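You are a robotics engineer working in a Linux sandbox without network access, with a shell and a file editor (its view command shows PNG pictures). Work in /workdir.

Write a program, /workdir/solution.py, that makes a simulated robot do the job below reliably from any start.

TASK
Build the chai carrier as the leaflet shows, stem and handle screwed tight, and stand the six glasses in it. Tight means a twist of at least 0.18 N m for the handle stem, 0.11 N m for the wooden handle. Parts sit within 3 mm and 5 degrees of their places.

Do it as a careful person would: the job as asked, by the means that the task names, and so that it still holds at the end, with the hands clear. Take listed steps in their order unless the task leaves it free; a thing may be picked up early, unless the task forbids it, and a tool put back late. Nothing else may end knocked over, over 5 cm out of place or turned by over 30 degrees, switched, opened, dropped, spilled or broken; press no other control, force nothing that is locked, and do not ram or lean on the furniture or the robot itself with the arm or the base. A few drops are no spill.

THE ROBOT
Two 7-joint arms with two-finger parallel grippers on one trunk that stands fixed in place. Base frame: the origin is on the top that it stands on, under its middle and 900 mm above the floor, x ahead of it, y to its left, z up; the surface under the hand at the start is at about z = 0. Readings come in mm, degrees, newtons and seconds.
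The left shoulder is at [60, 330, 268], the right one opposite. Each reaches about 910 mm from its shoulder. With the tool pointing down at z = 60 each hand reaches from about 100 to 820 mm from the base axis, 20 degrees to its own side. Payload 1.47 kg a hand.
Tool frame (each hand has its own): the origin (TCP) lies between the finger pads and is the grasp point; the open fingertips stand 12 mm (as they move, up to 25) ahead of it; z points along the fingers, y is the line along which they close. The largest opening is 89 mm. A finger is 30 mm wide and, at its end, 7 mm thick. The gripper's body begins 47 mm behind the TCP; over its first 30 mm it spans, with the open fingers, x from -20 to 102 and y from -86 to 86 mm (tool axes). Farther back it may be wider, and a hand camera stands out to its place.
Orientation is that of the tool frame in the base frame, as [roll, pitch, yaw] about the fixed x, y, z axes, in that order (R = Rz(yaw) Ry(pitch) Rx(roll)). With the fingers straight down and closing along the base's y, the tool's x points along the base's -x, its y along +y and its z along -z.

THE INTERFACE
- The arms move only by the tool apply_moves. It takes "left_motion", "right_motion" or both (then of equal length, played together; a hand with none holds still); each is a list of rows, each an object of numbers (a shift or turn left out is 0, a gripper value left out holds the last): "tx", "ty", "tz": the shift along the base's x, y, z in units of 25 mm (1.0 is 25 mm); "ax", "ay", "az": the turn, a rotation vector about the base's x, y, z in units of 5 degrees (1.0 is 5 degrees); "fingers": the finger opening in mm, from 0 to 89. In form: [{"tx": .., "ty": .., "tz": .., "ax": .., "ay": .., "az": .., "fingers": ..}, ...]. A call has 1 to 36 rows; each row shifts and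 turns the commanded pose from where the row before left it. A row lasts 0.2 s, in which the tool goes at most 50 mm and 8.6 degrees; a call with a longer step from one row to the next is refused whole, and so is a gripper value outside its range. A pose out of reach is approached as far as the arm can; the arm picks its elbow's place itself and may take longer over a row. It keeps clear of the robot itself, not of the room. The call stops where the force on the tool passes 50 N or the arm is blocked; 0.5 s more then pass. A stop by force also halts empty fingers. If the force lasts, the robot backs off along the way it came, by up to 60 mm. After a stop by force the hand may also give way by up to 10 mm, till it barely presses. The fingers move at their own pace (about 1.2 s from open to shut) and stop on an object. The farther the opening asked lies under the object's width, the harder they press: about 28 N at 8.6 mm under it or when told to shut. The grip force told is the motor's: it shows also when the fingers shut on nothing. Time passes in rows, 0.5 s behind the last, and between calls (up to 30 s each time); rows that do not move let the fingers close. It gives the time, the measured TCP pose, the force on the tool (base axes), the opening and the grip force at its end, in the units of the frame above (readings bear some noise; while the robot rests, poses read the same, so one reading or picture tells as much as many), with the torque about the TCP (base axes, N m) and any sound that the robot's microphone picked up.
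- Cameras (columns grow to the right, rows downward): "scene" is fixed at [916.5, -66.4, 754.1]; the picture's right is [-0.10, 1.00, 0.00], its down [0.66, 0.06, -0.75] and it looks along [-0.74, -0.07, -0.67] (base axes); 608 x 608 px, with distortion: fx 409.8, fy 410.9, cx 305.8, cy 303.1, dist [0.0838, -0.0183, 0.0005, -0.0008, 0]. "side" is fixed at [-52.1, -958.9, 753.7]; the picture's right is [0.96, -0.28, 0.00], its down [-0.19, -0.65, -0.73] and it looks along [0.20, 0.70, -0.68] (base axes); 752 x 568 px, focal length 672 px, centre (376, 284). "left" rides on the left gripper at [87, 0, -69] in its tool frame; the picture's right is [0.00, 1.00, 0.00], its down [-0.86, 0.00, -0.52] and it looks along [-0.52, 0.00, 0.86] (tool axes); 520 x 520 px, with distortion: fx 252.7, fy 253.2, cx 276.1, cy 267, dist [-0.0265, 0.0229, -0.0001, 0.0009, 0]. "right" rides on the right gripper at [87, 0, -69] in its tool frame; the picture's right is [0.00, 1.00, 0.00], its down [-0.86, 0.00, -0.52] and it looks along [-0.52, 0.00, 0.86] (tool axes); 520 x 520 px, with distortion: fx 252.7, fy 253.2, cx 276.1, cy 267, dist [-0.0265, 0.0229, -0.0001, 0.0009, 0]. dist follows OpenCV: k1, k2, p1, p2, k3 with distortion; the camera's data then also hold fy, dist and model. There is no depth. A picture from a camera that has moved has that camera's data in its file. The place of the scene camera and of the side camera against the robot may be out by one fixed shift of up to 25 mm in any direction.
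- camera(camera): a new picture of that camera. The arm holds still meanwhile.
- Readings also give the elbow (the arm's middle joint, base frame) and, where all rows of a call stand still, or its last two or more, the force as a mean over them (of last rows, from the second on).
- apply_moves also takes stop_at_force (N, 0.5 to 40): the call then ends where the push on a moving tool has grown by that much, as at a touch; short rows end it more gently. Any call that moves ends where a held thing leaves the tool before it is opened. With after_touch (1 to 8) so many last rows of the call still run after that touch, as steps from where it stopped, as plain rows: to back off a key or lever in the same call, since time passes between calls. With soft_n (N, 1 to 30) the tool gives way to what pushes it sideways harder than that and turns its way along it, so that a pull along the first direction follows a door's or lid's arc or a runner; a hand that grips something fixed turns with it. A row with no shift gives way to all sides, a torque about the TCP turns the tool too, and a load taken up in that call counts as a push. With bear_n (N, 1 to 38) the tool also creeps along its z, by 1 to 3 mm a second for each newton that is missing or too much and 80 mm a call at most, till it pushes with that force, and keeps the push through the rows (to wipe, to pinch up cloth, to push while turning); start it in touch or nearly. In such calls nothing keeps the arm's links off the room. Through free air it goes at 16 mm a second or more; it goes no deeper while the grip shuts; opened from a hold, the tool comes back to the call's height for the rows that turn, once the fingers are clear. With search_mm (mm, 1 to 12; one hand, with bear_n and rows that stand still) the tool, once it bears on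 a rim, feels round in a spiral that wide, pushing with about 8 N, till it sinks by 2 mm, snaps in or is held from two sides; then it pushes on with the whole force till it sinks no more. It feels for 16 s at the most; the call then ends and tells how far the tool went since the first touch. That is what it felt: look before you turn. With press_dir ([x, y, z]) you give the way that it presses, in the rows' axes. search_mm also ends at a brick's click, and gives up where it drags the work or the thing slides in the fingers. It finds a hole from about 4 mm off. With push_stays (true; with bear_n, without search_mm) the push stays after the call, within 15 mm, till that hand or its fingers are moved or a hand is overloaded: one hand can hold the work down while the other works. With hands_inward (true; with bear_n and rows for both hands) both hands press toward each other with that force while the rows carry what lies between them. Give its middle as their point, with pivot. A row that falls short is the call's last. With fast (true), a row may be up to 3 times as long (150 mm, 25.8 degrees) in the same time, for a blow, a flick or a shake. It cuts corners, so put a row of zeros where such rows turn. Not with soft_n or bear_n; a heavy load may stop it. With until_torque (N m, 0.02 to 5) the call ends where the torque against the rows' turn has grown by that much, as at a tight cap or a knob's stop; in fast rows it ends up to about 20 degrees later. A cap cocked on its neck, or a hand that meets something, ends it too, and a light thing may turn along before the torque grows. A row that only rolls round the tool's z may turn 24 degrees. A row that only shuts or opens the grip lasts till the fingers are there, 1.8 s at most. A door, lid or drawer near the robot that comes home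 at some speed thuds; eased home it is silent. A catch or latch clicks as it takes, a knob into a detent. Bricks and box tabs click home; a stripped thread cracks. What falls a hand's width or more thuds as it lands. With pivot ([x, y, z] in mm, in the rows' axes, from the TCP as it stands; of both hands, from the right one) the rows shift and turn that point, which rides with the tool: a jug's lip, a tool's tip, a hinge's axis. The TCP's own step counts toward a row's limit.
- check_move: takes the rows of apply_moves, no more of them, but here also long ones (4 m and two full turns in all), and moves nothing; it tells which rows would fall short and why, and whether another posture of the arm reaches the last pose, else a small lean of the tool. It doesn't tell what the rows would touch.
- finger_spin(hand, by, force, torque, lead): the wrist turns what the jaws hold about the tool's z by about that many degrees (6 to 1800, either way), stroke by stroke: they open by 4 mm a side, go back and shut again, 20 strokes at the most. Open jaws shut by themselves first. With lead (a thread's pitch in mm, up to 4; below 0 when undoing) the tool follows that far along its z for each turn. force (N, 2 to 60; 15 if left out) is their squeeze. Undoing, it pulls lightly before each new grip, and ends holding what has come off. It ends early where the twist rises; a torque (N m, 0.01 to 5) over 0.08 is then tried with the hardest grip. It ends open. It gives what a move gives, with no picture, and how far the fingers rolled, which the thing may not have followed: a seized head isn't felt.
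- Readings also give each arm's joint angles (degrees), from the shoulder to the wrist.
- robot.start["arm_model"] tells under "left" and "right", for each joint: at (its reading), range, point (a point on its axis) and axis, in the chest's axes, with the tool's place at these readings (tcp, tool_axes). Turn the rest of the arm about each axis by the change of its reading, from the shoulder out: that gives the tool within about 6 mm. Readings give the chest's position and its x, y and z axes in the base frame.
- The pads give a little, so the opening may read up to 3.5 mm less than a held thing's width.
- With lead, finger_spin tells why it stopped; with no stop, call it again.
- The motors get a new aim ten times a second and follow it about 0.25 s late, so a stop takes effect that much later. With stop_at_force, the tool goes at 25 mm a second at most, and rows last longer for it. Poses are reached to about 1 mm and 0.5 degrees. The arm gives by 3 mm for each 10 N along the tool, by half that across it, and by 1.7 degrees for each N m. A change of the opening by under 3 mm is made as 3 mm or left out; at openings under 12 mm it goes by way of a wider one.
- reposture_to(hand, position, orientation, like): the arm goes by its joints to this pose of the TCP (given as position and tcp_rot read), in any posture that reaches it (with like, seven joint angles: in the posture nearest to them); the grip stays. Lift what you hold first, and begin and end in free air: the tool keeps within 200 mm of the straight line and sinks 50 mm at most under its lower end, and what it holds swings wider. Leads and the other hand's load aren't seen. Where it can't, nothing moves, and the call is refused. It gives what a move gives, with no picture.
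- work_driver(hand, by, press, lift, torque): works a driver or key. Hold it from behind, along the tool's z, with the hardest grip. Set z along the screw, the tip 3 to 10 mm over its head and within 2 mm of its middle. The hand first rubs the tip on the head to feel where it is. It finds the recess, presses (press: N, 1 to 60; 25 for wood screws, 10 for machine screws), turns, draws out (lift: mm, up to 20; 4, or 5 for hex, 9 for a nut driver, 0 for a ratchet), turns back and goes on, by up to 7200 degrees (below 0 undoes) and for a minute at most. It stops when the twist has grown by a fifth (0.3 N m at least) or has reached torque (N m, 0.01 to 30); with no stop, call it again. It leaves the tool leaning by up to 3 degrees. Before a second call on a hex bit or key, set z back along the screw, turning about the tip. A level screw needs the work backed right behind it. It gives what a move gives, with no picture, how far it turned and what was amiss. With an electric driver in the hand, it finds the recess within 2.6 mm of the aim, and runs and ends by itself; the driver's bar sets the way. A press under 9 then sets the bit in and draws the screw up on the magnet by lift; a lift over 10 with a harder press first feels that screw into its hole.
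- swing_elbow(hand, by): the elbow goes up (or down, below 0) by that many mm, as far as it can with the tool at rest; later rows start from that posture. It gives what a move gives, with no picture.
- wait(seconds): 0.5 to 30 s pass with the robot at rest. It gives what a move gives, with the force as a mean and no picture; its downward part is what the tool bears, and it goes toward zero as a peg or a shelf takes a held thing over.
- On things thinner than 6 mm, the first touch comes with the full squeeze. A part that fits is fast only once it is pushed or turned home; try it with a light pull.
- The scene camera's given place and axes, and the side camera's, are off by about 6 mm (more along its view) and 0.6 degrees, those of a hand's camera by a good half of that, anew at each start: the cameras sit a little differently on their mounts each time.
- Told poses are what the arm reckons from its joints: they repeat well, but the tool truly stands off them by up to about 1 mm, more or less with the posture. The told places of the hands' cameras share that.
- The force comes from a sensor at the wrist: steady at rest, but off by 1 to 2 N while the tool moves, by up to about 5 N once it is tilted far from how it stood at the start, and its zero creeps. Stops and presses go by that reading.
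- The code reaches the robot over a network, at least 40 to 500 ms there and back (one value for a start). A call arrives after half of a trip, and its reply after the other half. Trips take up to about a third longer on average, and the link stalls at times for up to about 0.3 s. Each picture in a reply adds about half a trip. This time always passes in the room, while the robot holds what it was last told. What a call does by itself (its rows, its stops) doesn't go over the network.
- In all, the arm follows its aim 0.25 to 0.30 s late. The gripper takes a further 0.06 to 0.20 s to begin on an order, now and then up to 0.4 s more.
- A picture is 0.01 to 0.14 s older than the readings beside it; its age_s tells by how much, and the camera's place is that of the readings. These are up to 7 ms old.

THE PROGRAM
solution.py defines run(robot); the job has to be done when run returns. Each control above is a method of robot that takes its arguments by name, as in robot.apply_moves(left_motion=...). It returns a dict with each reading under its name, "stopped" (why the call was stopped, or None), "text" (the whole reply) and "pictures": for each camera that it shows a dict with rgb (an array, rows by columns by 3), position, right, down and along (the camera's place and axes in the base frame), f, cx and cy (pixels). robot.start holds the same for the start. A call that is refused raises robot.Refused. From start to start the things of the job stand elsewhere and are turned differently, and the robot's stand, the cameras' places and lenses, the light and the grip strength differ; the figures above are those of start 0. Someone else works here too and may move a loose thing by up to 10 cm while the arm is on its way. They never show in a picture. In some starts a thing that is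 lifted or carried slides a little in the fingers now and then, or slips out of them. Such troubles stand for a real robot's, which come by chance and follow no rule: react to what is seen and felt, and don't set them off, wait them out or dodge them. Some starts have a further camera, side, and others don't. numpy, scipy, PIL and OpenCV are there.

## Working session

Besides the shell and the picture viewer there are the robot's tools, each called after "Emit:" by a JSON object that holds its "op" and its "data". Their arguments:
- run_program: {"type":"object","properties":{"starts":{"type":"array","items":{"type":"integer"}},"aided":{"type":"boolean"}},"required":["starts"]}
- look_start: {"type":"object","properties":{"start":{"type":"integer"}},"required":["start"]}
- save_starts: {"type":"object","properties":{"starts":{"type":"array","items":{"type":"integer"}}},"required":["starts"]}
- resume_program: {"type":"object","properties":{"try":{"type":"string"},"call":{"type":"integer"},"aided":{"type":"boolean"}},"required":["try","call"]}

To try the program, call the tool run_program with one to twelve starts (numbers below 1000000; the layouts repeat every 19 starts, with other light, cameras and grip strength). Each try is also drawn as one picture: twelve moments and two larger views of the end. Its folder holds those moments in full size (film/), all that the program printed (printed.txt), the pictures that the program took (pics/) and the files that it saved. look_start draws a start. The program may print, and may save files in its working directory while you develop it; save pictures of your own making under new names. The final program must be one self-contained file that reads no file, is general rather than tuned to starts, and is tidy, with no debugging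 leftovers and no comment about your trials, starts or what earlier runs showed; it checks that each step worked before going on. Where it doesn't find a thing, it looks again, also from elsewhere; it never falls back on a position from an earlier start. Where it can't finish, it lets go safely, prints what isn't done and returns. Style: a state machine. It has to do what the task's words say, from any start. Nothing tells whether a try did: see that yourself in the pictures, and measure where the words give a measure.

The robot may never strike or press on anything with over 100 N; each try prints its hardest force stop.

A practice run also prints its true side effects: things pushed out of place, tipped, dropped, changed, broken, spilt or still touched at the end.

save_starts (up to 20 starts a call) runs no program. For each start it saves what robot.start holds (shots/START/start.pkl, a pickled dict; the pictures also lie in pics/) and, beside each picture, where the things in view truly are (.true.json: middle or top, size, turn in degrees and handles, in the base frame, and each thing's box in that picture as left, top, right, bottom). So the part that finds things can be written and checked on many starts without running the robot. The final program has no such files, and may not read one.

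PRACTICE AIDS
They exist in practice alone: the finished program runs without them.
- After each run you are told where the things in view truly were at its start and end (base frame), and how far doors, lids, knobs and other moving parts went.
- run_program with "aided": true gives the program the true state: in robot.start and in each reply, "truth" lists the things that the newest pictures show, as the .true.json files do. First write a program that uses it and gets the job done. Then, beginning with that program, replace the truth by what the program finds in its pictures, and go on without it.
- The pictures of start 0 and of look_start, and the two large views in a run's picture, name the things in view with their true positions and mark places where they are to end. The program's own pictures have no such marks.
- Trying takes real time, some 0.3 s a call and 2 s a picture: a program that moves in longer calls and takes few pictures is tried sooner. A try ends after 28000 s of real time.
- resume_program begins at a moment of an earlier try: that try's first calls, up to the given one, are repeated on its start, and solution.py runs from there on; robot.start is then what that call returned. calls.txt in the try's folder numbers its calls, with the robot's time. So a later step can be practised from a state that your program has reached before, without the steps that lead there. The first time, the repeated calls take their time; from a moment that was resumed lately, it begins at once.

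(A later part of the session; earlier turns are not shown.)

```bash
cd /workdir && cat src/d_arm.py src/f_plan.py
```

```text
# ---------------------------------------------------------------- moving an arm

Station = namedtuple('Station', 'cost pose hover posture')
Station.__doc__ = 'A tool pose that is reached straight down from a hover pose, held in this posture.'


class Arm(Chain):
    PARK = np.array([-88., -30, 0, 125, 0, 85, 0])
    TRAVEL_GAPS = 25, 10, 4  # kept between stations, in the order of clearance()

    def __init__(self, robot, name, readings, world):
        super().__init__(robot.start['arm_model'][name], np.array(robot.start['chest position']))
        self.robot, self.name, self.readings, self.world = robot, name, readings, world
        self.aim = self.pose  # the commanded pose, which is steadier than the measured one
        self.load = self.grip = None
        self.hold = np.eye(4)  # the load's pose in the tool frame
        self.mount = np.eye(4)  # how the camera sits against its told place
        self.other = None
        self.barred = []  # postures that the hand did not get to or down from
        self.random = np.random.default_rng(0)
        self.trunk = [Thing('mast', shift())]
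        self.trunk += [Thing('column', shift(self.shoulder[0], side * self.shoulder[1])) for side in (-1, 1)]

    def read(self, name):
        return np.array(self.readings[f'{self.name}_{name}'], float)

    @property
    def pose(self):
        pose = shift(*self.read('position'))
        pose[:3, :3] = Rotation.from_euler('xyz', self.read('tcp_rot'), degrees=True).as_matrix()
        return pose

    @property
    def posture(self):
        return self.read('joint angles')

    @property
    def opening(self):
        return float(self.read('gripper_width'))

    @property
    def torque(self):
        return self.read('torque')

    @property
    def force(self):
        return self.read('wrist_force')

    @property
    def push(self):
        """The upward force on the tool."""
        return self.force[2]

    def holds(self):
        """Whether the fingers are still on the load."""
        return abs(self.opening - self.grip.width) < 5

    # Planning

    def bulk(self, opening, load=None, hold=None):
        """The balls of the hand and of what it holds."""
        balls = hand_balls(opening)
        if load is None:
            return balls
        return np.r_[balls, np.c_[apply(hold, load.points), np.zeros(len(load.points))]]

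    def clearance(self, postures, bulk, ignore, partner=PARK):
        """For each posture the gaps to the things and the table, to the far clutter, and to the robot itself.

        The last is what is left over after the distances that the robot insists on. Partner is the other arm's posture.
        """
        own, moving = self.balls(postures), self.links >= 4
        centres = np.concatenate([own[:, moving], apply(self.poses(postures), bulk[:, :3])], 1)
        radii = np.r_[self.radii[moving], bulk[:, 3]]
        room = np.minimum(self.world.room(centres, radii, ignore), (centres[..., 2] - radii).min(1))
        body = [(part.distance(centres) - radii - (38 if part.kind == 'column' else 14) * (radii > 0)).min(1) - 1
                for part in self.trunk]
        inner, fore, outer = self.links <= 1, (self.links == 3) | (self.links == 4), self.links >= 2
        keep = np.r_[np.where(self.links[moving] == 4, 36, 20), np.full(len(bulk), 20)]
        body.append(ball_gap(centres, radii + keep, own[:, inner], self.radii[inner]))
        hand = np.r_[np.zeros(moving.sum(), bool), bulk[:, 2] > -145]
        body.append(ball_gap(centres[:, hand], radii[hand] + 14, own[:, fore], self.radii[fore]))
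        other, other_hand = self.other, hand_balls(self.other.opening)
        others = np.concatenate([other.balls(partner[None]), apply(other.poses(partner[None]), other_hand[:, :3])], 1)
        body.append(ball_gap(np.concatenate([centres, own[:, outer]], 1), np.r_[radii, self.radii[outer]] + 48,
                             others, np.r_[other.radii, other_hand[:, 3]]))
        return np.c_[room, self.world.margin(centres, radii), np.min(body, 0)]

    def berth(self, thing):
        """The shift that takes a thing well off the arms' columns before it is lifted past them."""
        ways = np.concatenate([apply(thing.pose, thing.points) - column.place for column in self.trunk[1:]])[:, :2]
        way = ways[norm(ways).argmin()]
        return shift(*way * max(0, 92 / norm(way) - 1))

    def stations(self, poses, costs, bulk, ignore, height):
        """The stations for those poses that can be reached from the hover height, cheapest first."""
        poses, shares = np.array(poses), np.array([0, .06, .15, .27, .4, .6, .8, 1])
        lines, beyond = np.repeat(poses[:, None], len(shares), 1), self.world.beyond(poses)
        lines[..., 2, 3] += np.outer(np.maximum(np.where(beyond, World.OVER_ALL, height) - poses[:, 2, 3], 0), shares)
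        hand = bulk[bulk[:, 3] > 0]
        centres, radii = apply(lines, hand[:, :3]), 1.15 * hand[:, 3]
        room = self.world.room(centres, radii, ignore).min(1)
        margin = self.world.margin(centres, radii).min(1) + beyond
        costs = costs + 120 / (2 + np.maximum(room, 0)) + .5 * np.maximum(0, 20 - margin) + 2 * np.maximum(0, -margin)
        index = np.flatnonzero((room > 1) & (margin > -25) & ((centres[:, 0, :, 2] - radii).min(1) > .5))
        if not len(index):
            return []
        seeds = self.seeds(poses[index])
        index = np.repeat(index, seeds.shape[1])
        postures, extra = seeds.reshape(-1, 7), np.zeros(len(index))
        for level in (0, 2, 4, 5, 6, 7):
            before = postures
            postures, good = self.solve(lines[index, level], before, 6 if level else 30)
            if level:
                good &= abs(postures - before).max(1) < 30
            index, postures, extra = index[good], postures[good], extra[good]
            if not len(index):
                return []
            _, margin, body = self.clearance(postures, bulk, ignore).T
            wrist = self.world.room(self.balls(postures), self.radii, ignore)
            extra = np.maximum(extra, self.strain(postures) + np.maximum(0, 12 - body) + 8 * np.maximum(0, -body))
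            good = (body > -12) & (wrist > 10) & (margin + beyond[index] > -25)
            index, postures, extra = index[good], postures[good], extra[good]
            if not len(index):
                return []
        total = costs[index] + extra + .01 * abs(postures - self.posture).sum(1)
        for posture in self.barred:
            total += 150 * (abs(postures - posture).max(1) < 12)
        best = {}
        for row in np.argsort(total):
            best.setdefault(index[row], Station(total[row], poses[index[row]], lines[index[row], -1], postures[row]))
        return list(best.values())

    def route(self, goal, detour):
        """Postures that lead to the goal by straight, clear joint moves."""
        bulk, ignore = self.bulk(self.opening, self.load, self.hold), [self.load]
        ends = np.array([self.posture, goal])
        least = np.minimum(self.TRAVEL_GAPS, self.clearance(ends, bulk, ignore, self.other.posture).min(0) - 2)

        def clear(postures):
            return (self.clearance(postures, bulk, ignore, self.other.posture) > least).all(1)

        tucked = np.array([(swing, *shape, roll) for swing in np.linspace(*ends[:, 0], 3) for roll in ends[:, 6]
                           for shape in ((-30, 0, 125, 0, 85), (-60, 0, 150, 0, 90), (-10, 0, 100, 0, 90))])
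        mix = self.random.dirichlet((.6, .6, .5), 200)
        mix = mix[:, :2] @ ends + mix[:, 2:] * self.random.choice(tucked, 200)
        mix += self.random.normal(size=mix.shape) * self.random.random((200, 1)) * (25, 15, 15, 20, 25, 25, 50)
        mix = np.clip(mix, self.low + 8, self.high - 8)
        tucked, mix = tucked[clear(tucked)], mix[clear(mix)]
        nodes = np.r_[ends, tucked, mix]
        spans = norm((nodes[:, None] - nodes) * (1, 1, 1, 1, .6, .6, .25))
        lengths = spans + 15 + 50 * (np.arange(len(nodes)) >= len(nodes) - len(mix))
        lengths[:2, :2] *= not detour
        passed = set()
        for _ in range(400):
            lead = dijkstra(lengths, indices=1, return_predecessors=True)[1]
            path = [0]
            while lead[path[-1]] >= 0:
                path.append(lead[path[-1]])
            if len(path) == 1:
                break
            for a, b in zip(path, path[1:]):
                if (a, b) not in passed and not all(clear(np.linspace(nodes[a], nodes[b], count)).all()
                                                    for count in (9, 8 + int(spans[a, b] / 2))):
                    lengths[a, b] = lengths[b, a] = 0
                    break
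                passed.add((a, b))
            else:
                return nodes[path]
        raise Refusal(f'no free way for the {self.name} arm')

    def roll_room(self, sense):
        """How far the tool can roll from here: clockwise from above, or against it for a negative sense."""
        posture, bulk = self.posture[None], self.bulk(44)
        for angle in range(0, 360, 15):
            after, good = self.solve((self.aim @ turn(z=sense * (angle + 15)))[None], posture, 4)
            room, _, body = self.clearance(after, bulk, self.world.carrier())[0]
            if not good[0] or abs(after - posture).max() > 30 or room < 10 or body < -4:
                return angle
            posture = after
        return 360

    # Acting

    def call(self, control, **arguments):
        """Calls a control of the robot; returns why it stopped early, if it did."""
        try:
            reply = getattr(self.robot, control)(**arguments)
        except self.robot.Refused as refusal:
            raise Refusal(f'{control} was refused: {refusal}')
        self.readings.update(reply)
        return reply['stopped']

    def park(self):
        if abs(self.PARK - self.posture).max() > 10:
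            self.travel(self.PARK)

    def travel(self, goal, pose=None):
        """Goes through free air to a posture, by another way if the robot refuses one."""
        for refusals in range(5):
            path = self.route(goal, detour=refusals > 0)
            steps = np.concatenate([np.linspace(a, b, 2 + int(abs(b - a)[:7 if self.load else 6].max() / 70))[1:]
                                    for a, b in zip(path, path[1:])])
            poses = self.poses(steps)
            if pose is not None:
                poses[-1] = pose
            try:
                for posture, aim in zip(steps, poses):
                    self.reposture(posture, aim)
                return
            except Refusal:
                continue
        raise Refusal(f'the robot refuses every way for the {self.name} arm')

    def reposture(self, posture, pose):
        stopped = self.call('reposture_to', hand=self.name, position=pose[:3, 3].tolist(),
                            orientation=roll_pitch_yaw(pose).tolist(), like=posture.tolist())
        self.aim = self.pose if stopped else pose
        if stopped:
            raise Trouble(stopped)

    def rows(self, steps, pace, twist):
        """Rows through the steps, which are poses or finger openings, at so many mm and degrees a row."""
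        rows, last = [], self.aim
        for step in steps:
            if np.isscalar(step):
                rows.append({'fingers': float(step)})
                continue
            spin = Rotation.from_matrix(step[:3, :3] @ last[:3, :3].T).as_rotvec(degrees=True)
            way = (step - last)[:3, 3]
            count = 1 + int(max(norm(way) / pace, norm(spin) / twist) - .01)
            values = np.r_[way / 25, spin / 5] / count
            rows += [dict(zip(('tx', 'ty', 'tz', 'ax', 'ay', 'az'), values.tolist()))] * count
            last = step
        return rows, last

    def reaches(self, pose):
        reply = self.robot.check_move(**{f'{self.name}_motion': self.rows([pose], 30, 8)[0]})
        return 'fall short' not in reply['text']

    def glide(self, *steps, pace=30, twist=8, **options):
        """Moves the tool along straight lines; returns why it stopped early, if it did."""
        rows, goal = self.rows(steps, pace, twist)
        if self.world.beyond(goal):
            options = options or {'stop_at_force': 5}
        for first in range(0, len(rows), 36):
            stopped = self.call('apply_moves', **{f'{self.name}_motion': rows[first:first + 36]}, **options)
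            if stopped:
                break
        astray = norm((self.pose - goal)[:3, 3]) > 6
        self.aim = self.pose if stopped or astray else goal
        return stopped or ('the arm fell short' if astray else None)

    def move(self, *steps, **options):
        stopped = self.glide(*steps, **options)
        if stopped:
            raise Trouble(stopped)

    def rise(self, height, **options):
        """Goes straight up to at least this height, and out from among the other things."""
        height = World.OVER_ALL if self.world.beyond(self.aim) else height
        if height > self.aim[2, 3]:
            self.move(shift(z=height - self.aim[2, 3]) @ self.aim, **options)


def rolled(pose, angle, lead=0.):
    """Poses that roll a tool clockwise from above, sinking by the lead for each full turn."""
    return [pose @ turn(z=part) @ shift(z=lead * part / 360) for part in np.linspace(0, angle, 4)[1:]]


def ball_gap(centres, radii, others, other_radii):
    squares = (centres ** 2).sum(-1)[:, :, None] + (others ** 2).sum(-1)[:, None] - 2 * centres @ others.swapaxes(1, 2)
    return (np.sqrt(np.maximum(squares, 0)) - radii[:, None] - other_radii).min((1, 2))


# ---------------------------------------------------------------- choosing grips and places

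# For each kind: height of the grip on its axis, width there, opening to come with, TCP height to carry at.
Handling = namedtuple('Handling', 'height width opening hover')
HANDLING = {
    'base': Handling(70, 8, 30, 200),
    'rack': Handling(14, 42, 60, 170),
    'pillar': Handling(49, 14, 28, 180),
    'stem': Handling(72, 24, 42, 200),
    'handle': Handling(31, 24, 44, 230),
    'glass': Handling(77, 58, 69, 235),
}
Grip = namedtuple('Grip', 'cost pose width opening')
Grip.__doc__ = "The tool's pose in the frame of the thing that it holds."
Plan = namedtuple('Plan', 'cost arm grip picks targets places')
LEANS = 0, 15, -15, 30, -30, 45
# Further grips on a toppled thing: height on its axis, width there, play of the fingers, leans, cost.
FLANKS = {'pillar': [(30, 14, 8, (90, 120), 30), (16, 14, 8, (90, 120, 140), 35)],
          'stem': [(31, 17, 14, (90, 75, 105, 60, 120), 0), (18, 17, 10, (90, 120), 35)],
          'glass': [(42, 52, 8, (90, 75, 115), 30), (14, 46, 8, (90, 115, 135), 35)],
          'handle': [(18.5, 80, 9, (30, 150), 0), (23.5, 80, 9, (60, 90), 5), (9, 80, 9, (120,), 50)]}


def grips(thing, leans):
    """The ways to hold the thing as it stands or lies now, cheapest first."""
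    height, width, opening, _ = HANDLING[thing.kind]
    if thing.kind == 'rack':  # it is held by the web between two of its holes
        back = max(height, fingertip(width) + 2 - thing.place[2]) - 3
        return [Grip(12 * (x != 0) + 3 * abs(lean), shift(x, 0, 3) @ tool(0, lean) @ shift(z=-back), width, opening)
                for lean in ((0, 10, -10, 20, -20) if thing.place[2] > 10 else (0,)) for x in (0, -78, 78)]
    bar = thing.kind == 'handle'  # it is held across its bar while it stands, else from end to end
    if thing.upright:
        return [Grip(abs(lean), shift(z=height) @ tool(90 * bar, lean), width, opening) for lean in leans]
    # A thing that lies is taken aslant near its top to be stood up, or anyhow to be laid down elsewhere.
    choices = [(height - 4, width, 14, lean, .5 * max(0, abs(lean) - 45))
               for lean in (-45, -30, -60, 60, 75, -75, 90, -90, 110, -110, -125) if not bar]
    choices += [(height, width, play, side * lean, cost + abs(lean - leans[0]) / 2)
                for height, width, play, leans, cost in FLANKS[thing.kind] for lean in leans for side in (-1, 1)]
    found = []
    for height, width, play, lean, cost in choices:
        sin, cos = np.sin(np.radians(abs(lean))), np.cos(np.radians(lean))
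        back = max(0, fingertip(width) + (15.5 * abs(cos) + 2.5 - LYING[thing.kind][0]) / sin)
        found.append(Grip(cost, shift(z=height - 14 * cos) @ tool(0, lean) @ shift(z=-back), width, width + play))
    return sorted(found, key=lambda grip: grip.cost)


class Planner:
    def __init__(self, world, arms):
        self.world, self.arms, self.random = world, arms, np.random.default_rng(0)

    def stations(self, arm, thing, grip, poses, costs=0):
        """Stations for the tool poses, with the thing in this grip."""
        beneath = {'rack': self.world.all('rest'), 'handle': self.world.built('stem')}.get(thing.kind, [])
        bulk = arm.bulk(grip.opening, thing, inverse(grip.pose))
        return arm.stations(poses, costs, bulk, [thing] + beneath, HANDLING[thing.kind].hover) if poses else []

    def picks(self, arm, thing, grip):
        poses = [pose @ grip.pose for pose in thing.likenesses(thing.pose)]
        return self.stations(arm, thing, grip, [pose for pose in poses if pose[2, 2] < -.4])

    def places(self, arm, thing, grip, targets):
        """Stations that put the thing, held so, at one of the (cost, pose) targets."""
        return self.stations(arm, thing, grip, [pose @ grip.pose for _, pose in targets],
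                             np.array([cost for cost, _ in targets]))

    def plan(self, thing, targets, leans=LEANS):
        """The cheapest arm and grip that take the thing from where it is to a target, if any does."""
        best = None
        for grip in grips(thing, leans):
            if best and best.cost < grip.cost + 30:
                break
            for arm in self.arms:
                picks = self.picks(arm, thing, grip)
                places = picks and self.places(arm, thing, grip, targets)
                cost = places and grip.cost + picks[0].cost + places[0].cost + 24 / len(places)
                if places and (not best or cost < best.cost):
                    best = Plan(cost, arm, grip, picks, targets, places)
        return best

    def hindrance(self, thing, planning, *arguments):
        """The loose thing that most keeps a way of planning from a plan, and the zones to take it out of."""
        things = self.world.things
        movable = [other for other in self.world.loose('glass', 'stem') if other is not thing]
        self.world.things = [other for other in things if other not in movable]
        plan = movable and planning(thing, *arguments)
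        self.world.things = things
        if not plan:
            return None
        poses, balls = np.array([plan.picks[0].pose, plan.places[0].pose]), hand_balls(plan.grip.opening)
        worst = min(movable, key=lambda other: (other.distance(apply(poses, balls[:, :3])) - balls[:, 3]).min())
        return worst, [Thing('zone', shift(*pose[:2, 3])) for pose in poses]

    def spots(self, thing, avoid=(), count=8):
        """Free (cost, place) spots on the table, well apart, the handiest for both arms first."""
        x, y = np.meshgrid(np.arange(110, self.world.edge - 30, 15), np.arange(-450, 451, 15))
        grid = np.c_[x.ravel(), y.ravel(), np.full(x.size, 12.)]
        others = [other for other in self.world.things if other is not thing] + self.arms[0].trunk + list(avoid)
        gaps = np.min([other.distance(grid + other.place[2] * UP) for other in others], 0)
        gaps -= {'glass': 29, 'stem': 25}.get(thing.kind, 40)
        costs = 800 / np.clip(gaps, 1, 70) + 30 * (norm(grid - thing.place) < 60) + 3 * self.random.random(len(grid))
        for arm in self.arms:
            reach = norm((grid - arm.shoulder)[:, :2])
            costs += .5 * np.maximum(0, 240 - reach) + .15 * np.maximum(0, reach - 540)
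        found = []
        for index in np.argsort(costs):
            if gaps[index] > 20 and len(found) < count and all(norm(grid[index] - place) > 60 for _, place in found):
                found.append((costs[index], grid[index] * (1, 1, 0)))
        return found

    def standing_spots(self, thing, avoid=(), extra=0):
        return [(cost + extra, shift(*place) @ turn(z=angle))
                for cost, place in self.spots(thing, avoid) for angle in range(0, 360, 30)]

    def relay(self, thing, avoid):
        """A plan to move a thing elsewhere: upright if one grip does that, else lying so that the next one does."""
        plan = thing.kind != 'pillar' and self.plan(thing, self.standing_spots(thing, avoid))
        if thing.upright or plan and plan.cost < 85:
            return plan
        grip = grips(thing, ())[0]
        laid = [(cost, lying(thing.kind, place, direction) @ turn(z=180))
                for cost, place in self.spots(thing, avoid) for direction in range(0, 360, 30)]
        laid = [(station.cost, pose) for arm in self.arms for station in self.places(arm, thing, grip, laid)[:15]
                for pose in thing.likenesses(station.pose @ inverse(grip.pose))]
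        return self.plan(thing, laid) or plan

    def roll(self, thing):
        """The arm and stations that put closed fingertips on a toppled thing, and its way into the open."""
        bar = thing.kind == 'handle'

        def crowding(way):
            points = apply(thing.pose, thing.points) + (48 if bar else 25) * way
            gaps = [other.distance(points) for other in self.world.things if other is not thing]
            gaps += [part.distance(points) - 40 for part in self.arms[0].trunk] + [self.world.edge + 10 - points[:, 0]]
            return np.exp(-np.array(gaps) / 25).sum() * self.random.uniform(1, 1.3)

        way = min(circle(12) if bar else np.outer((1, -1), thing.pose[:3, 1]), key=crowding)
        plumb = thing.middle + np.outer(range(40), UP)
        top = plumb[thing.distance(plumb) < 0][-1]
        hands = [(lean + abs(skew) / 2, turn(*lean * np.cross(UP, way)) @ tool(heading(way) + flip + skew))
                 for lean in (0, 20, 35) for flip in (0, 180) for skew in (0, -25, 25)]
        costs, poses = zip(*[(cost + 2 * lead, shift(*top + lead * way) @ hand @ shift(z=-fingertip(0)))
                             for lead in (-11, -4, 3, 9) for cost, hand in hands])
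        plans = [(arm, arm.stations(poses, np.array(costs), arm.bulk(0), [thing], 180)) for arm in self.arms]
        plans = sorted((plan for plan in plans if plan[1]), key=lambda plan: plan[1][0].cost)
        if not plans:
            raise Trouble(f'no finger reaches the {thing.kind}')
        return *plans[0], way

    def site(self):
        """Where the base should stand for the build, and the loose things that are in its way there."""
        base, right = self.world.one('base'), self.arms[0]
        steps = np.arange(-240, 241, 12)
        moves = np.array(np.meshgrid(steps, steps, np.arange(-90, 91, 10))).reshape(3, -1).T

        def poses(moves):
            stack = np.tile(base.pose, (len(moves), 1, 1))
            stack[:, :3, :3] = Rotation.from_euler('z', moves[:, 2:], degrees=True).as_matrix() @ base.pose[:3, :3]
            stack[:, :2, 3] += moves[:, :2]
            return stack

        stack = poses(moves)
        corners, centres = apply(stack, CORNERS)[..., :2], stack[:, :2, 3]
        seats = np.concatenate([corners, apply(stack, PADS)[..., :2]], 1)
        nearest = np.repeat((130, 208, 145), (4, 2, 4))  # to a shoulder: the corners, the middle pads, the outer pads
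        spare = np.min([norm(seats - arm.shoulder[:2]) - nearest for arm in self.arms], (0, 2))
        good = (spare > 0) & (norm(corners - right.shoulder[:2]).max(1) < 600)
        good &= (norm(corners).min(1) > 105) & (norm(centres) > 190) & (centres[:, 0] < self.world.edge - 85)
        good &= (corners[..., 0].min(1) > 40) & (corners[..., 0].max(1) < self.world.edge)
        costs = norm(moves * (1, 1, 2)) + (60 + 3 * np.maximum(0, 15 - spare)) * moves.any(1)
        moves, costs = moves[good], costs[good]
        loose = self.world.loose('glass', 'stem')
        fixed = self.world.loose('rack', 'rest', 'board') + right.trunk
        blocked = np.zeros((len(loose + fixed), len(moves)), bool)
        for row, thing in enumerate(loose + fixed):
            points = apply(thing.pose, thing.points)
            points = np.c_[points[:, :2], np.full(len(points), 8.)][points[:, 2] < 40]
            margin = min(12, base.distance(points).min() - .5)
            for share in (.2, .4, .6, .8, 1):
                local = abs(apply(inverse(poses(moves * share)), points))
                blocked[row] |= box_distance(local[..., 0] - 130, local[..., 1] - 84).min(1) < margin
        costs = costs + 150 * blocked[:len(loose)].sum(0) + 1e6 * blocked[len(loose):].any(0)
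        if not len(costs) or costs.min() > 1e6:
            return base.pose, []
        best = costs.argmin()
        return poses(moves[best:best + 1])[0], [thing for thing, hit in zip(loose, blocked[:, best]) if hit]
```

```bash
cd /workdir && cat src/e_view.py src/g_eyes.py
```

```text
# ---------------------------------------------------------------- pictures

Sighting = namedtuple('Sighting', 'pose score seen')
Sighting.__doc__ = "A fitted pose, the contrast along the thing's outline there (0 to 1), and the share of it in view."


def ramp(values, none, full):
    return np.clip((values - none) / (full - none), 0, 1)


def materials(rgb):
    """How much each pixel looks like each material, judged by its hue against that of the table."""
    smooth = gaussian_filter(rgb.astype(float), (.7, .7, 0))
    red, green, blue = np.moveaxis(np.log(smooth + 4), -1, 0)
    warmth, tint = red - blue, green - (red + blue) / 2
    lit = (smooth.mean(2) > 50) & (smooth.max(2) < 235)
    lit[int(.8 * len(lit)):] = False
    table = lit & (abs(warmth - .2) < .35)
    for _ in range(3):
        white = np.median(warmth[table]), np.median(tint[table])
        table = lit & (abs(warmth - white[0]) < .15)
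    warmth, tint = warmth - white[0], tint - white[1]
    brass = ramp(tint, .11, .24) * ramp(warmth, .25, .5)
    tint = tint - .14 * warmth
    return {'brass': brass,
            'teak': ramp(tint, -.025, -.1) * ramp(warmth, -.05, .1),
            'pine': ramp(warmth, .12, .48) * ramp(tint, -.09, -.04),
            'veil': 8 * (green - red) * (1 - brass),
            'glass': ramp(tint, -.01, .06) * ramp(tint, .17, .12) * (1 - brass) * ramp(smooth.mean(2), 15, 30)}


def pick_out(image, pixels):
    return map_coordinates(image, (pixels[..., 1], pixels[..., 0]), order=1)


def paint(mask, polygon, value):
    cv2.fillPoly(mask, [np.round(polygon).astype(np.int32)], int(value))


class View:
    """A picture from a hand's camera, with the parts of it that the hand and its load leave open."""

    def __init__(self, picture, arm):
        self.arm, self.evidence = arm, materials(picture['rgb'])
        self.colours = gaussian_filter(np.moveaxis(picture['rgb'], -1, 0).astype(float), (0, .6, .6))
        self.told = shift(*picture['position'])
        self.told[:3, :3] = Rotation.from_matrix(np.c_[picture['right'], picture['down'], picture['along']]).as_matrix()
        self.focus = np.array([picture['f'], picture.get('fy', picture['f'])])
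        self.centre = np.array([picture['cx'], picture['cy']])
        self.lens = picture.get('dist', np.zeros(5))
        self.past_hand = np.zeros(picture['rgb'].shape[:2], np.uint8)
        self.past_hand[4:int(.83 * len(self.past_hand)), 4:-4] = 1
        for finger in np.split(hand_balls(arm.opening)[11:], 2):
            skin = finger[:, None, :3] + (finger[:, None, 3:] + 2) * np.r_[np.eye(3), -np.eye(3)]
            pixels = self.project(apply(arm.pose, skin.reshape(-1, 3)))
            paint(self.past_hand, cv2.convexHull(pixels.astype(np.float32)), 0)
        past_load = np.ones_like(self.past_hand)
        if arm.load:
            held = Thing(arm.load.kind, arm.pose @ arm.hold)
            for points, _, hollow in self.contours(held):
                paint(past_load, self.project(apply(held.pose, points)), hollow)
        self.open = cv2.erode(self.past_hand & past_load, np.ones((9, 9), np.uint8))

    @property
    def pose(self):
        return self.told @ self.arm.mount

    def project(self, points):
        local = apply(inverse(self.pose), points)
        flat = np.clip(local[..., :2] / np.maximum(local[..., 2:], 5), -3, 3)
        k1, k2, p1, p2, k3 = self.lens
        square = np.minimum((flat ** 2).sum(-1, keepdims=True), 2.5)
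        bent = flat * (1 + square * (k1 + square * (k2 + square * k3)) + 2 * flat @ [[p2], [p1]]) + square * (p2, p1)
        return bent * self.focus + self.centre

    def contours(self, thing):
        """The closed outlines of a thing from here, in its own frame: (points, material, whether it is a hole)."""
        eye = apply(inverse(thing.pose), self.pose[None, :3, 3])[0]
        if thing.kind in PLATES:
            return plate_contours(thing, eye)
        contours = []
        for piece in thing.pieces:
            points = rims(piece)
            if thing.kind != 'pillar' or piece.heights[0] > 0 or not thing.upright or thing.place[2] > 10:
                pixels = self.project(apply(thing.pose, points))
                order = cv2.convexHull(pixels.astype(np.float32), returnPoints=False).ravel()
                order = np.r_[order, order[0]]
                way = np.r_[0, np.cumsum(norm(np.diff(pixels[order], axis=0)))]
                marks = np.linspace(0, way[-1], int(np.clip(way[-1] / 2, 12, 100)), endpoint=False)
                outline = np.transpose([np.interp(marks, way, axis) for axis in points[order].T])
                contours.append((outline, piece.material, False))
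        return contours

    def edges(self, thing, reach, held=False):
        """Along the open part of the outline: points, pixels, outward normals, evidence profiles; and its share."""
        steps = np.arange(-reach - 3, reach + 3.1, .5)
        contours = self.contours(thing)
        outlines = [self.project(apply(thing.pose, points)) for points, _, _ in contours]
        parts, total = [], 0
        for (points, material, hollow), pixels in zip(contours, outlines):
            normals = outward(pixels) * (-1 if hollow else 1)
            keep = np.ones(len(points), bool)
            if thing.kind not in PLATES:
                for other in outlines:
                    if other is not pixels:
                        keep &= ((pixels[:, None] - other) * outward(other)).sum(-1).max(1) > .5
            total += keep.sum()
            keep &= pick_out(self.past_hand if held else self.open, pixels) > 0
            profiles = pick_out(self.evidence[material], (pixels[:, None] + steps[:, None] * normals[:, None])[keep])
            parts.append((points[keep], pixels[keep], normals[keep], profiles))
        points, pixels, normals, profiles = (np.concatenate(column) for column in zip(*parts))
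        return points, pixels, normals, profiles, len(points) / max(total, 1)

    def sharpen(self, pixels, normals):
        """Moves points that lie near an edge onto the steepest change of colour."""
        steps = np.arange(-2.25, 2.3, .5)
        profiles = np.array([pick_out(plane, pixels[:, None] + steps[:, None] * normals[:, None])
                             for plane in self.colours])
        change = (profiles[..., -2:] - profiles[..., :2]).sum(-1, keepdims=True)
        slopes = (np.diff(profiles) * change).sum(0)
        weights = np.maximum(slopes - .5 * slopes.max(1, keepdims=True), 1e-9)
        return pixels + (weights @ (steps[1:] - .25) / weights.sum(1))[:, None] * normals


def outward(pixels):
    """The outward normals of a closed outline."""
    along = np.roll(pixels, -1, 0) - np.roll(pixels, 1, 0)
    normals = along[:, ::-1] * (1, -1) / np.maximum(norm(along), 1e-6)[:, None]
    return normals * np.sign((normals * (pixels - pixels.mean(0))).sum())


def plate_contours(plate, eye):
    """The edge of a plate, its pads or holes, and on the deck the pillars' tips."""
    (low, high), _, material, length, width = plate.pieces[0]

    def wall(points, normals, low=low, high=high):
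        """A wall that faces the eye ends at its foot, any other at its top."""
        return points * (1, 1, 0) + UP * np.where(((eye - points) * normals).sum(1, keepdims=True) < 0, high, low)

    sides = []
    for normal, half, span in zip(circle(4), (length, width) * 2, (width, length) * 2):
        marks = np.linspace(6 - span, span - 6, span // 3)[:, None]
        sides.append(wall(half * normal + marks * np.cross(UP, normal), normal))
    contours, ring = [(np.concatenate(sides), material, False)], circle(36)
    contours += [(pad + 24 * ring if plate.kind == 'base' else wall(pad + 27 * ring, -ring), material, True)
                 for pad in plate.pads]
    if plate.kind == 'deck':
        contours += [(wall(corner + 4 * ring[::2], ring[::2], high, high + 4), 'brass', False) for corner in CORNERS]
    return contours


def steepest(profiles, reach):
    """Where each profile falls most, and by how much."""
    places = np.arange(-reach, reach + .1, .5)
    sums = np.cumsum(np.pad(profiles, ((0, 0), (1, 0))), 1)
    count = len(places)
    falls = (sums[:, 6:6 + count] - sums[:, :count] - sums[:, 13:] + sums[:, 7:7 + count]) / 6
    best = (falls - .1 * abs(places) / (reach + 1)).argmax(1)
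    peak = falls[np.arange(len(best)), best]
    weights = np.maximum(falls - .6 * peak[:, None], 1e-9) * (abs(places - places[best, None]) < 2.5)
    return (weights * places).sum(1) / weights.sum(1), peak


def fit(thing, views, reaches=(6, 3, 2), spread=(20, 20, 0, 0, 0, 20), frame=None, mount=False):
    """Moves a pose of the thing till its outline meets the edges in the views.

    The reaches say how many pixels away an edge is sought, round by round. The spread gives the expected shifts and
    turns, about the thing's middle or, for a held thing, the tool's frame. With mount, the camera's seat on the hand
    is fitted as well.
    """
    held, arm = frame is not None, views[0].arm
    frame = frame if held else shift(*thing.middle)
    spread = np.r_[spread, mount * np.array([4, 4, 4, .6, .6, .6])]
    free, own, trial = spread > 0, inverse(frame) @ thing.pose, Thing(thing.kind, thing.pose, thing.pads)

    def misses(shares):
        values = np.zeros(12)
        values[free] = shares * spread[free]
        trial.pose = frame @ shift(*values[:3]) @ turn(*values[3:6]) @ own
        if mount:
            arm.mount = shift(*values[6:9]) @ turn(*values[9:])
        return np.concatenate([((view.project(apply(trial.pose, points)) - marks) * normals).sum(1)
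                               for view, points, marks, normals in targets] + [[]])

    shares = np.zeros(free.sum())
    for reach in reaches:
        targets, weights = [], []
        for view in views:
            points, pixels, normals, profiles, _ = view.edges(trial, reach, held)
            offsets, falls = steepest(profiles, reach)
            marks = pixels + offsets[:, None] * normals
            targets.append((view, points, view.sharpen(marks, normals) if reach < 3 else marks, normals))
            weights.append(ramp(falls, .12, .6))
        weights = np.concatenate(weights)
        for _ in range(3):
            now = misses(shares)
            gain = np.transpose([(misses(shares + 1e-3 * step) - now) / 1e-3 for step in np.eye(len(shares))])
            trust = weights / (1 + (now / (.4 * reach)) ** 2)
            shares -= np.linalg.solve((gain.T * trust) @ gain + np.eye(len(shares)), gain.T @ (trust * now) + shares)
        misses(shares)
    profiles, shown = zip(*[view.edges(trial, 0, held)[3:] for view in views])
    falls = steepest(np.concatenate(profiles), 0)[1]
    return Sighting(trial.pose, falls.sum() / max(len(falls), 15), max(shown))


# ---------------------------------------------------------------- finding the things

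CELL = 4
COUNTS = {'base': 1, 'rack': 1, 'handle': 1, 'stem': 1, 'pillar': 4, 'glass': 6}
# The least contrast along its outline for a sighting of a thing, and for a part that is looked for in its seat.
CONTRAST = {'base': .35, 'rack': .3, 'deck': .3, 'handle': .25, 'stem': .35, 'pillar': .33, 'glass': .2}
SEATED_CONTRAST = .16


def cells(x_low, x_high, y_low, y_high):
    x, y = np.meshgrid(np.arange(x_low, x_high, CELL), np.arange(y_low, y_high, CELL), indexing='ij')
    return np.stack([x, y, 0 * x], -1).astype(float)


def stances(kind):
    """The ways a thing may rest, first as it comes: its pose at the origin, heights to look at, turns to try."""
    if kind in PLATES:
        top = SHAPES[kind][0].heights[1]
        return [(shift(z=foot), [foot + top], range(0, 180, 5)) for foot in ((20, 0) if kind == 'rack' else (0,))]
    on_side = lying(kind, (0, 0), 0), [LYING[kind][0]], range(0, 180 if kind == 'pillar' else 360, 15)
    if kind == 'handle':
        level = (shift(z=BOARD), BOARD + 26), (shift(), 26), (shift(z=32) @ turn(y=180), 12)
        return [(pose, [height], range(0, 180, 15)) for pose, height in level] + [on_side]
    foot = BOARD - 10 if kind == 'pillar' else 0
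    return [(shift(z=foot), {'pillar': [28, 50], 'stem': [12, 40, 68], 'glass': [20, 50, 78]}[kind], [0]), on_side]


def template(thing, height):
    """Weights that add up the evidence inside a thing's section and take off that round it."""
    half = CELL * (42 if thing.kind in PLATES else 16)
    grid = cells(-half, half + 1, -half, half + 1) + (height - .1) * UP
    distance = thing.distance(grid)
    inside, around = distance < 0, (distance > 3) & (distance < 13)
    if thing.kind in PLATES:
        rounds = norm((grid[:, :, None] - apply(thing.pose, PADS))[..., :2]).min(-1)
        inside, around = inside & (rounds > 28), around | (rounds < 22)
    return inside / inside.sum() - around / around.sum()


def candidates(kind, views, ground, count):
    """The likeliest poses of a kind of thing on a grid of places, well apart."""
    def section(height):
        evidence = seen = 0
        for view in views:
            pixels = view.project(grid + height * UP)
            weight = pick_out(view.open, pixels) / norm(grid - view.pose[:3, 3]) ** 4
            evidence += weight * pick_out(view.evidence[SHAPES[kind][0].material], pixels)
            seen += weight
        return evidence / np.maximum(seen, 1e-20)

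    for number, (stance, heights, turns) in enumerate(stances(kind)):
        grid = ground * (1, 1, number > 0)
        sections = [section(height) for height in heights]
        poses = [turn(z=angle) @ stance for angle in turns]
        scores = np.array([np.mean([cv2.filter2D(picture, -1, template(Thing(kind, pose), height))
                                    for picture, height in zip(sections, heights)], 0) for pose in poses])
        for _ in range(count):
            index, *cell = np.unravel_index(scores.argmax(), scores.shape)
            if scores.max() < .15:
                break
            yield shift(*grid[tuple(cell)]) @ poses[index]
            if turns[-1] > 180:
                yield shift(*grid[tuple(cell)]) @ turn(z=180) @ poses[index]
            scores[:, norm(grid - grid[tuple(cell)]) < (24 if kind == 'pillar' else 44)] = 0


def collides(thing, others):
    """Whether a thing would be where another already is."""
    core = apply(thing.pose, np.linspace(.15, .85, 5)[:, None] * thing.points[:, 2].max() * UP)
    if thing.upright:
        core = np.r_[core, core * (1, 1, 0) + 8 * UP]
    return any(other.distance(core).min() < (18 if thing.kind == 'glass' else 4) for other in others)


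class Eyes:
    def __init__(self, robot, world, arms):
        self.robot, self.world, self.arms = robot, world, arms
        self.calibrated = set()

    def look(self, arm):
        return View(self.robot.camera(camera=arm.name)['pictures'][arm.name], arm)

    def find(self, kind, views, count, known, grid=cells(-100, 560, -800, 640)):
        """Up to so many things of a kind that the views show, besides the known ones."""
        sightings = []
        for pose in candidates(kind, views, self.world.ground(grid, kind), count + 2):
            thing = Thing(kind, pose)
            if not collides(thing, known):
                near = sorted(views, key=lambda view: -view.edges(thing, 0)[4] / norm(view.pose[:3, 3] - thing.place))
                sightings.append(fit(thing, near[:6], (8, 4, 2, 2) if kind in PLATES else (5, 3, 2)))
        found = {}
        for pose, score, seen in sorted(sightings, key=lambda sighting: -sighting.score):
            thing = Thing(kind, pose)
            if score > CONTRAST[kind] and not collides(thing, [*known, *found]):
                found[thing] = seen
        return [thing for thing, seen in found.items() if seen > .6][:count]

    def follow(self, views, thing, tolerance=12):
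        """The pose of a thing that should be about where it was, or None if the views don't show it there."""
        pose, score, seen = fit(thing, views, (7, 4, 2, 2))
        near = norm(Thing(thing.kind, pose).middle - thing.middle) < tolerance
        return pose if near and score > CONTRAST[thing.kind] and seen > .12 else None

    def calibrate(self, arm, views):
        """Finds how a hand's camera sits on its mount, from views of the base all round."""
        base = self.world.one('base')
        pose, score, _ = fit(base, [view for view in views if view.arm is arm], (14, 8, 4, 2, 2), mount=True)
        if score < .55:
            arm.mount = np.eye(4)
            raise Trouble(f'the {arm.name} camera does not show the base clearly')
        self.calibrated.add(arm)
        self.world.move(base, pose)

    def find_carrier(self, views):
        """Finds the base, and with it what is built in."""
        world = self.world
        if not world.all('base'):
            world.things += self.find('base', views, 1, [])
        elif not self.follow_carrier(views):
            base = world.one('base')
            for top in self.find(world.top().kind, views, 1, []):
                world.move(base, top.pose @ turn(z=180 * (top.pose[:, 0] @ base.pose[:, 0] < 0)))

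    def follow_carrier(self, views):
        pose = self.follow(views, self.world.top(), 20) if views else None
        if pose is not None:
            self.world.move(self.world.one('base'), pose)
        return pose is not None

    def find_built(self, views):
        """Takes note of parts that have come to rest in the seats now due."""
        world, kind = self.world, self.world.due()
        base = world.one('base')
        for seat in world.open_seats(kind) if kind else []:
            for angle in range(0, 180, 12 if kind == 'handle' else 180):
                trial = Thing(kind, base.pose @ shift(z=5 * (kind in TWISTS)) @ seat @ turn(z=angle))
                if self.offset(views, trial) is not None:
                    trial.seat = inverse(base.pose) @ trial.pose
                    world.things.append(trial)
                    break

    def offset(self, views, part):
        """How far a part shows off its pose on the carrier, or None if the views don't show it there."""
        part = Thing('brim', part.pose) if part.kind == 'glass' else part
        views = [view for view in views if view.edges(part, 0)[4] > .5]
        if not views:
            return None
        if part.kind == 'rack':
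            pose, score, _ = fit(part, views, spread=(3, 3, 8, 3, 3, 1))
        else:
            pose, score, _ = fit(part, views, (3, 2, 2), (2, 2, 0, 0, 0, 4 * (part.kind == 'handle')))
        offsets = apply(pose - part.pose, part.points)
        return offsets.mean(0) if score > SEATED_CONTRAST and norm(offsets).max() < 4.5 else None

    def find_parts(self, views):
        """Finds all loose parts anew; returns whether none is missing."""
        world = self.world
        self.find_built(views)
        stands = world.all('rest') + world.all('board')
        known = world.carrier() + self.arms[0].trunk
        for kind in list(COUNTS)[1:]:
            missing = COUNTS[kind] - sum(thing.kind == kind for thing in known)
            known += self.find(kind, views, missing, known) if missing else []
        parts = [thing for thing in known if thing.kind in COUNTS]
        if not stands:
            stands += [Thing('rest', thing.pose @ shift(z=-20)) for thing in parts if thing.kind == 'rack']
            stands += [Thing('board', shift(*thing.place[:2]) @ turn(z=90)) for thing in parts
                       if thing.kind in ('pillar', 'handle')]
            world.edge = max(thing.middle[0] for thing in parts) + 25
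        world.things = parts + stands
        return len(parts) == sum(COUNTS.values())

    def newcomers(self, view, place):
        """Takes note of glasses that now stand near a place; returns whether there are any."""
        grid = cells(place[0] - 160, place[0] + 160, place[1] - 160, place[1] + 160)
        found = self.find('glass', [view], 2, self.world.things + self.arms[0].trunk, grid)
        found = [glass for glass in found if glass.upright and glass.place[0] < self.world.edge + 20
                 and fit(glass, [view], (2,)).score > .3]
        self.world.things += found
        return bool(found)

    def inspect(self, arm):
        """Looks whether the rack has tipped or slid in the fingers, and takes note of it."""
        view, held = self.look(arm), arm.pose @ arm.hold
        pose, score, _ = max((fit(Thing('rack', arm.pose @ turn(y=tip) @ arm.hold), [view], (12, 6, 2, 2),
                                  (5, 2, 5, 1, 8, 2), arm.pose) for tip in (0, -12, 12)), key=lambda seen: seen.score)
        if score > .25 and norm(apply(pose - held, arm.load.points)).mean() > 3.5:
            arm.hold = inverse(arm.pose) @ pose
```

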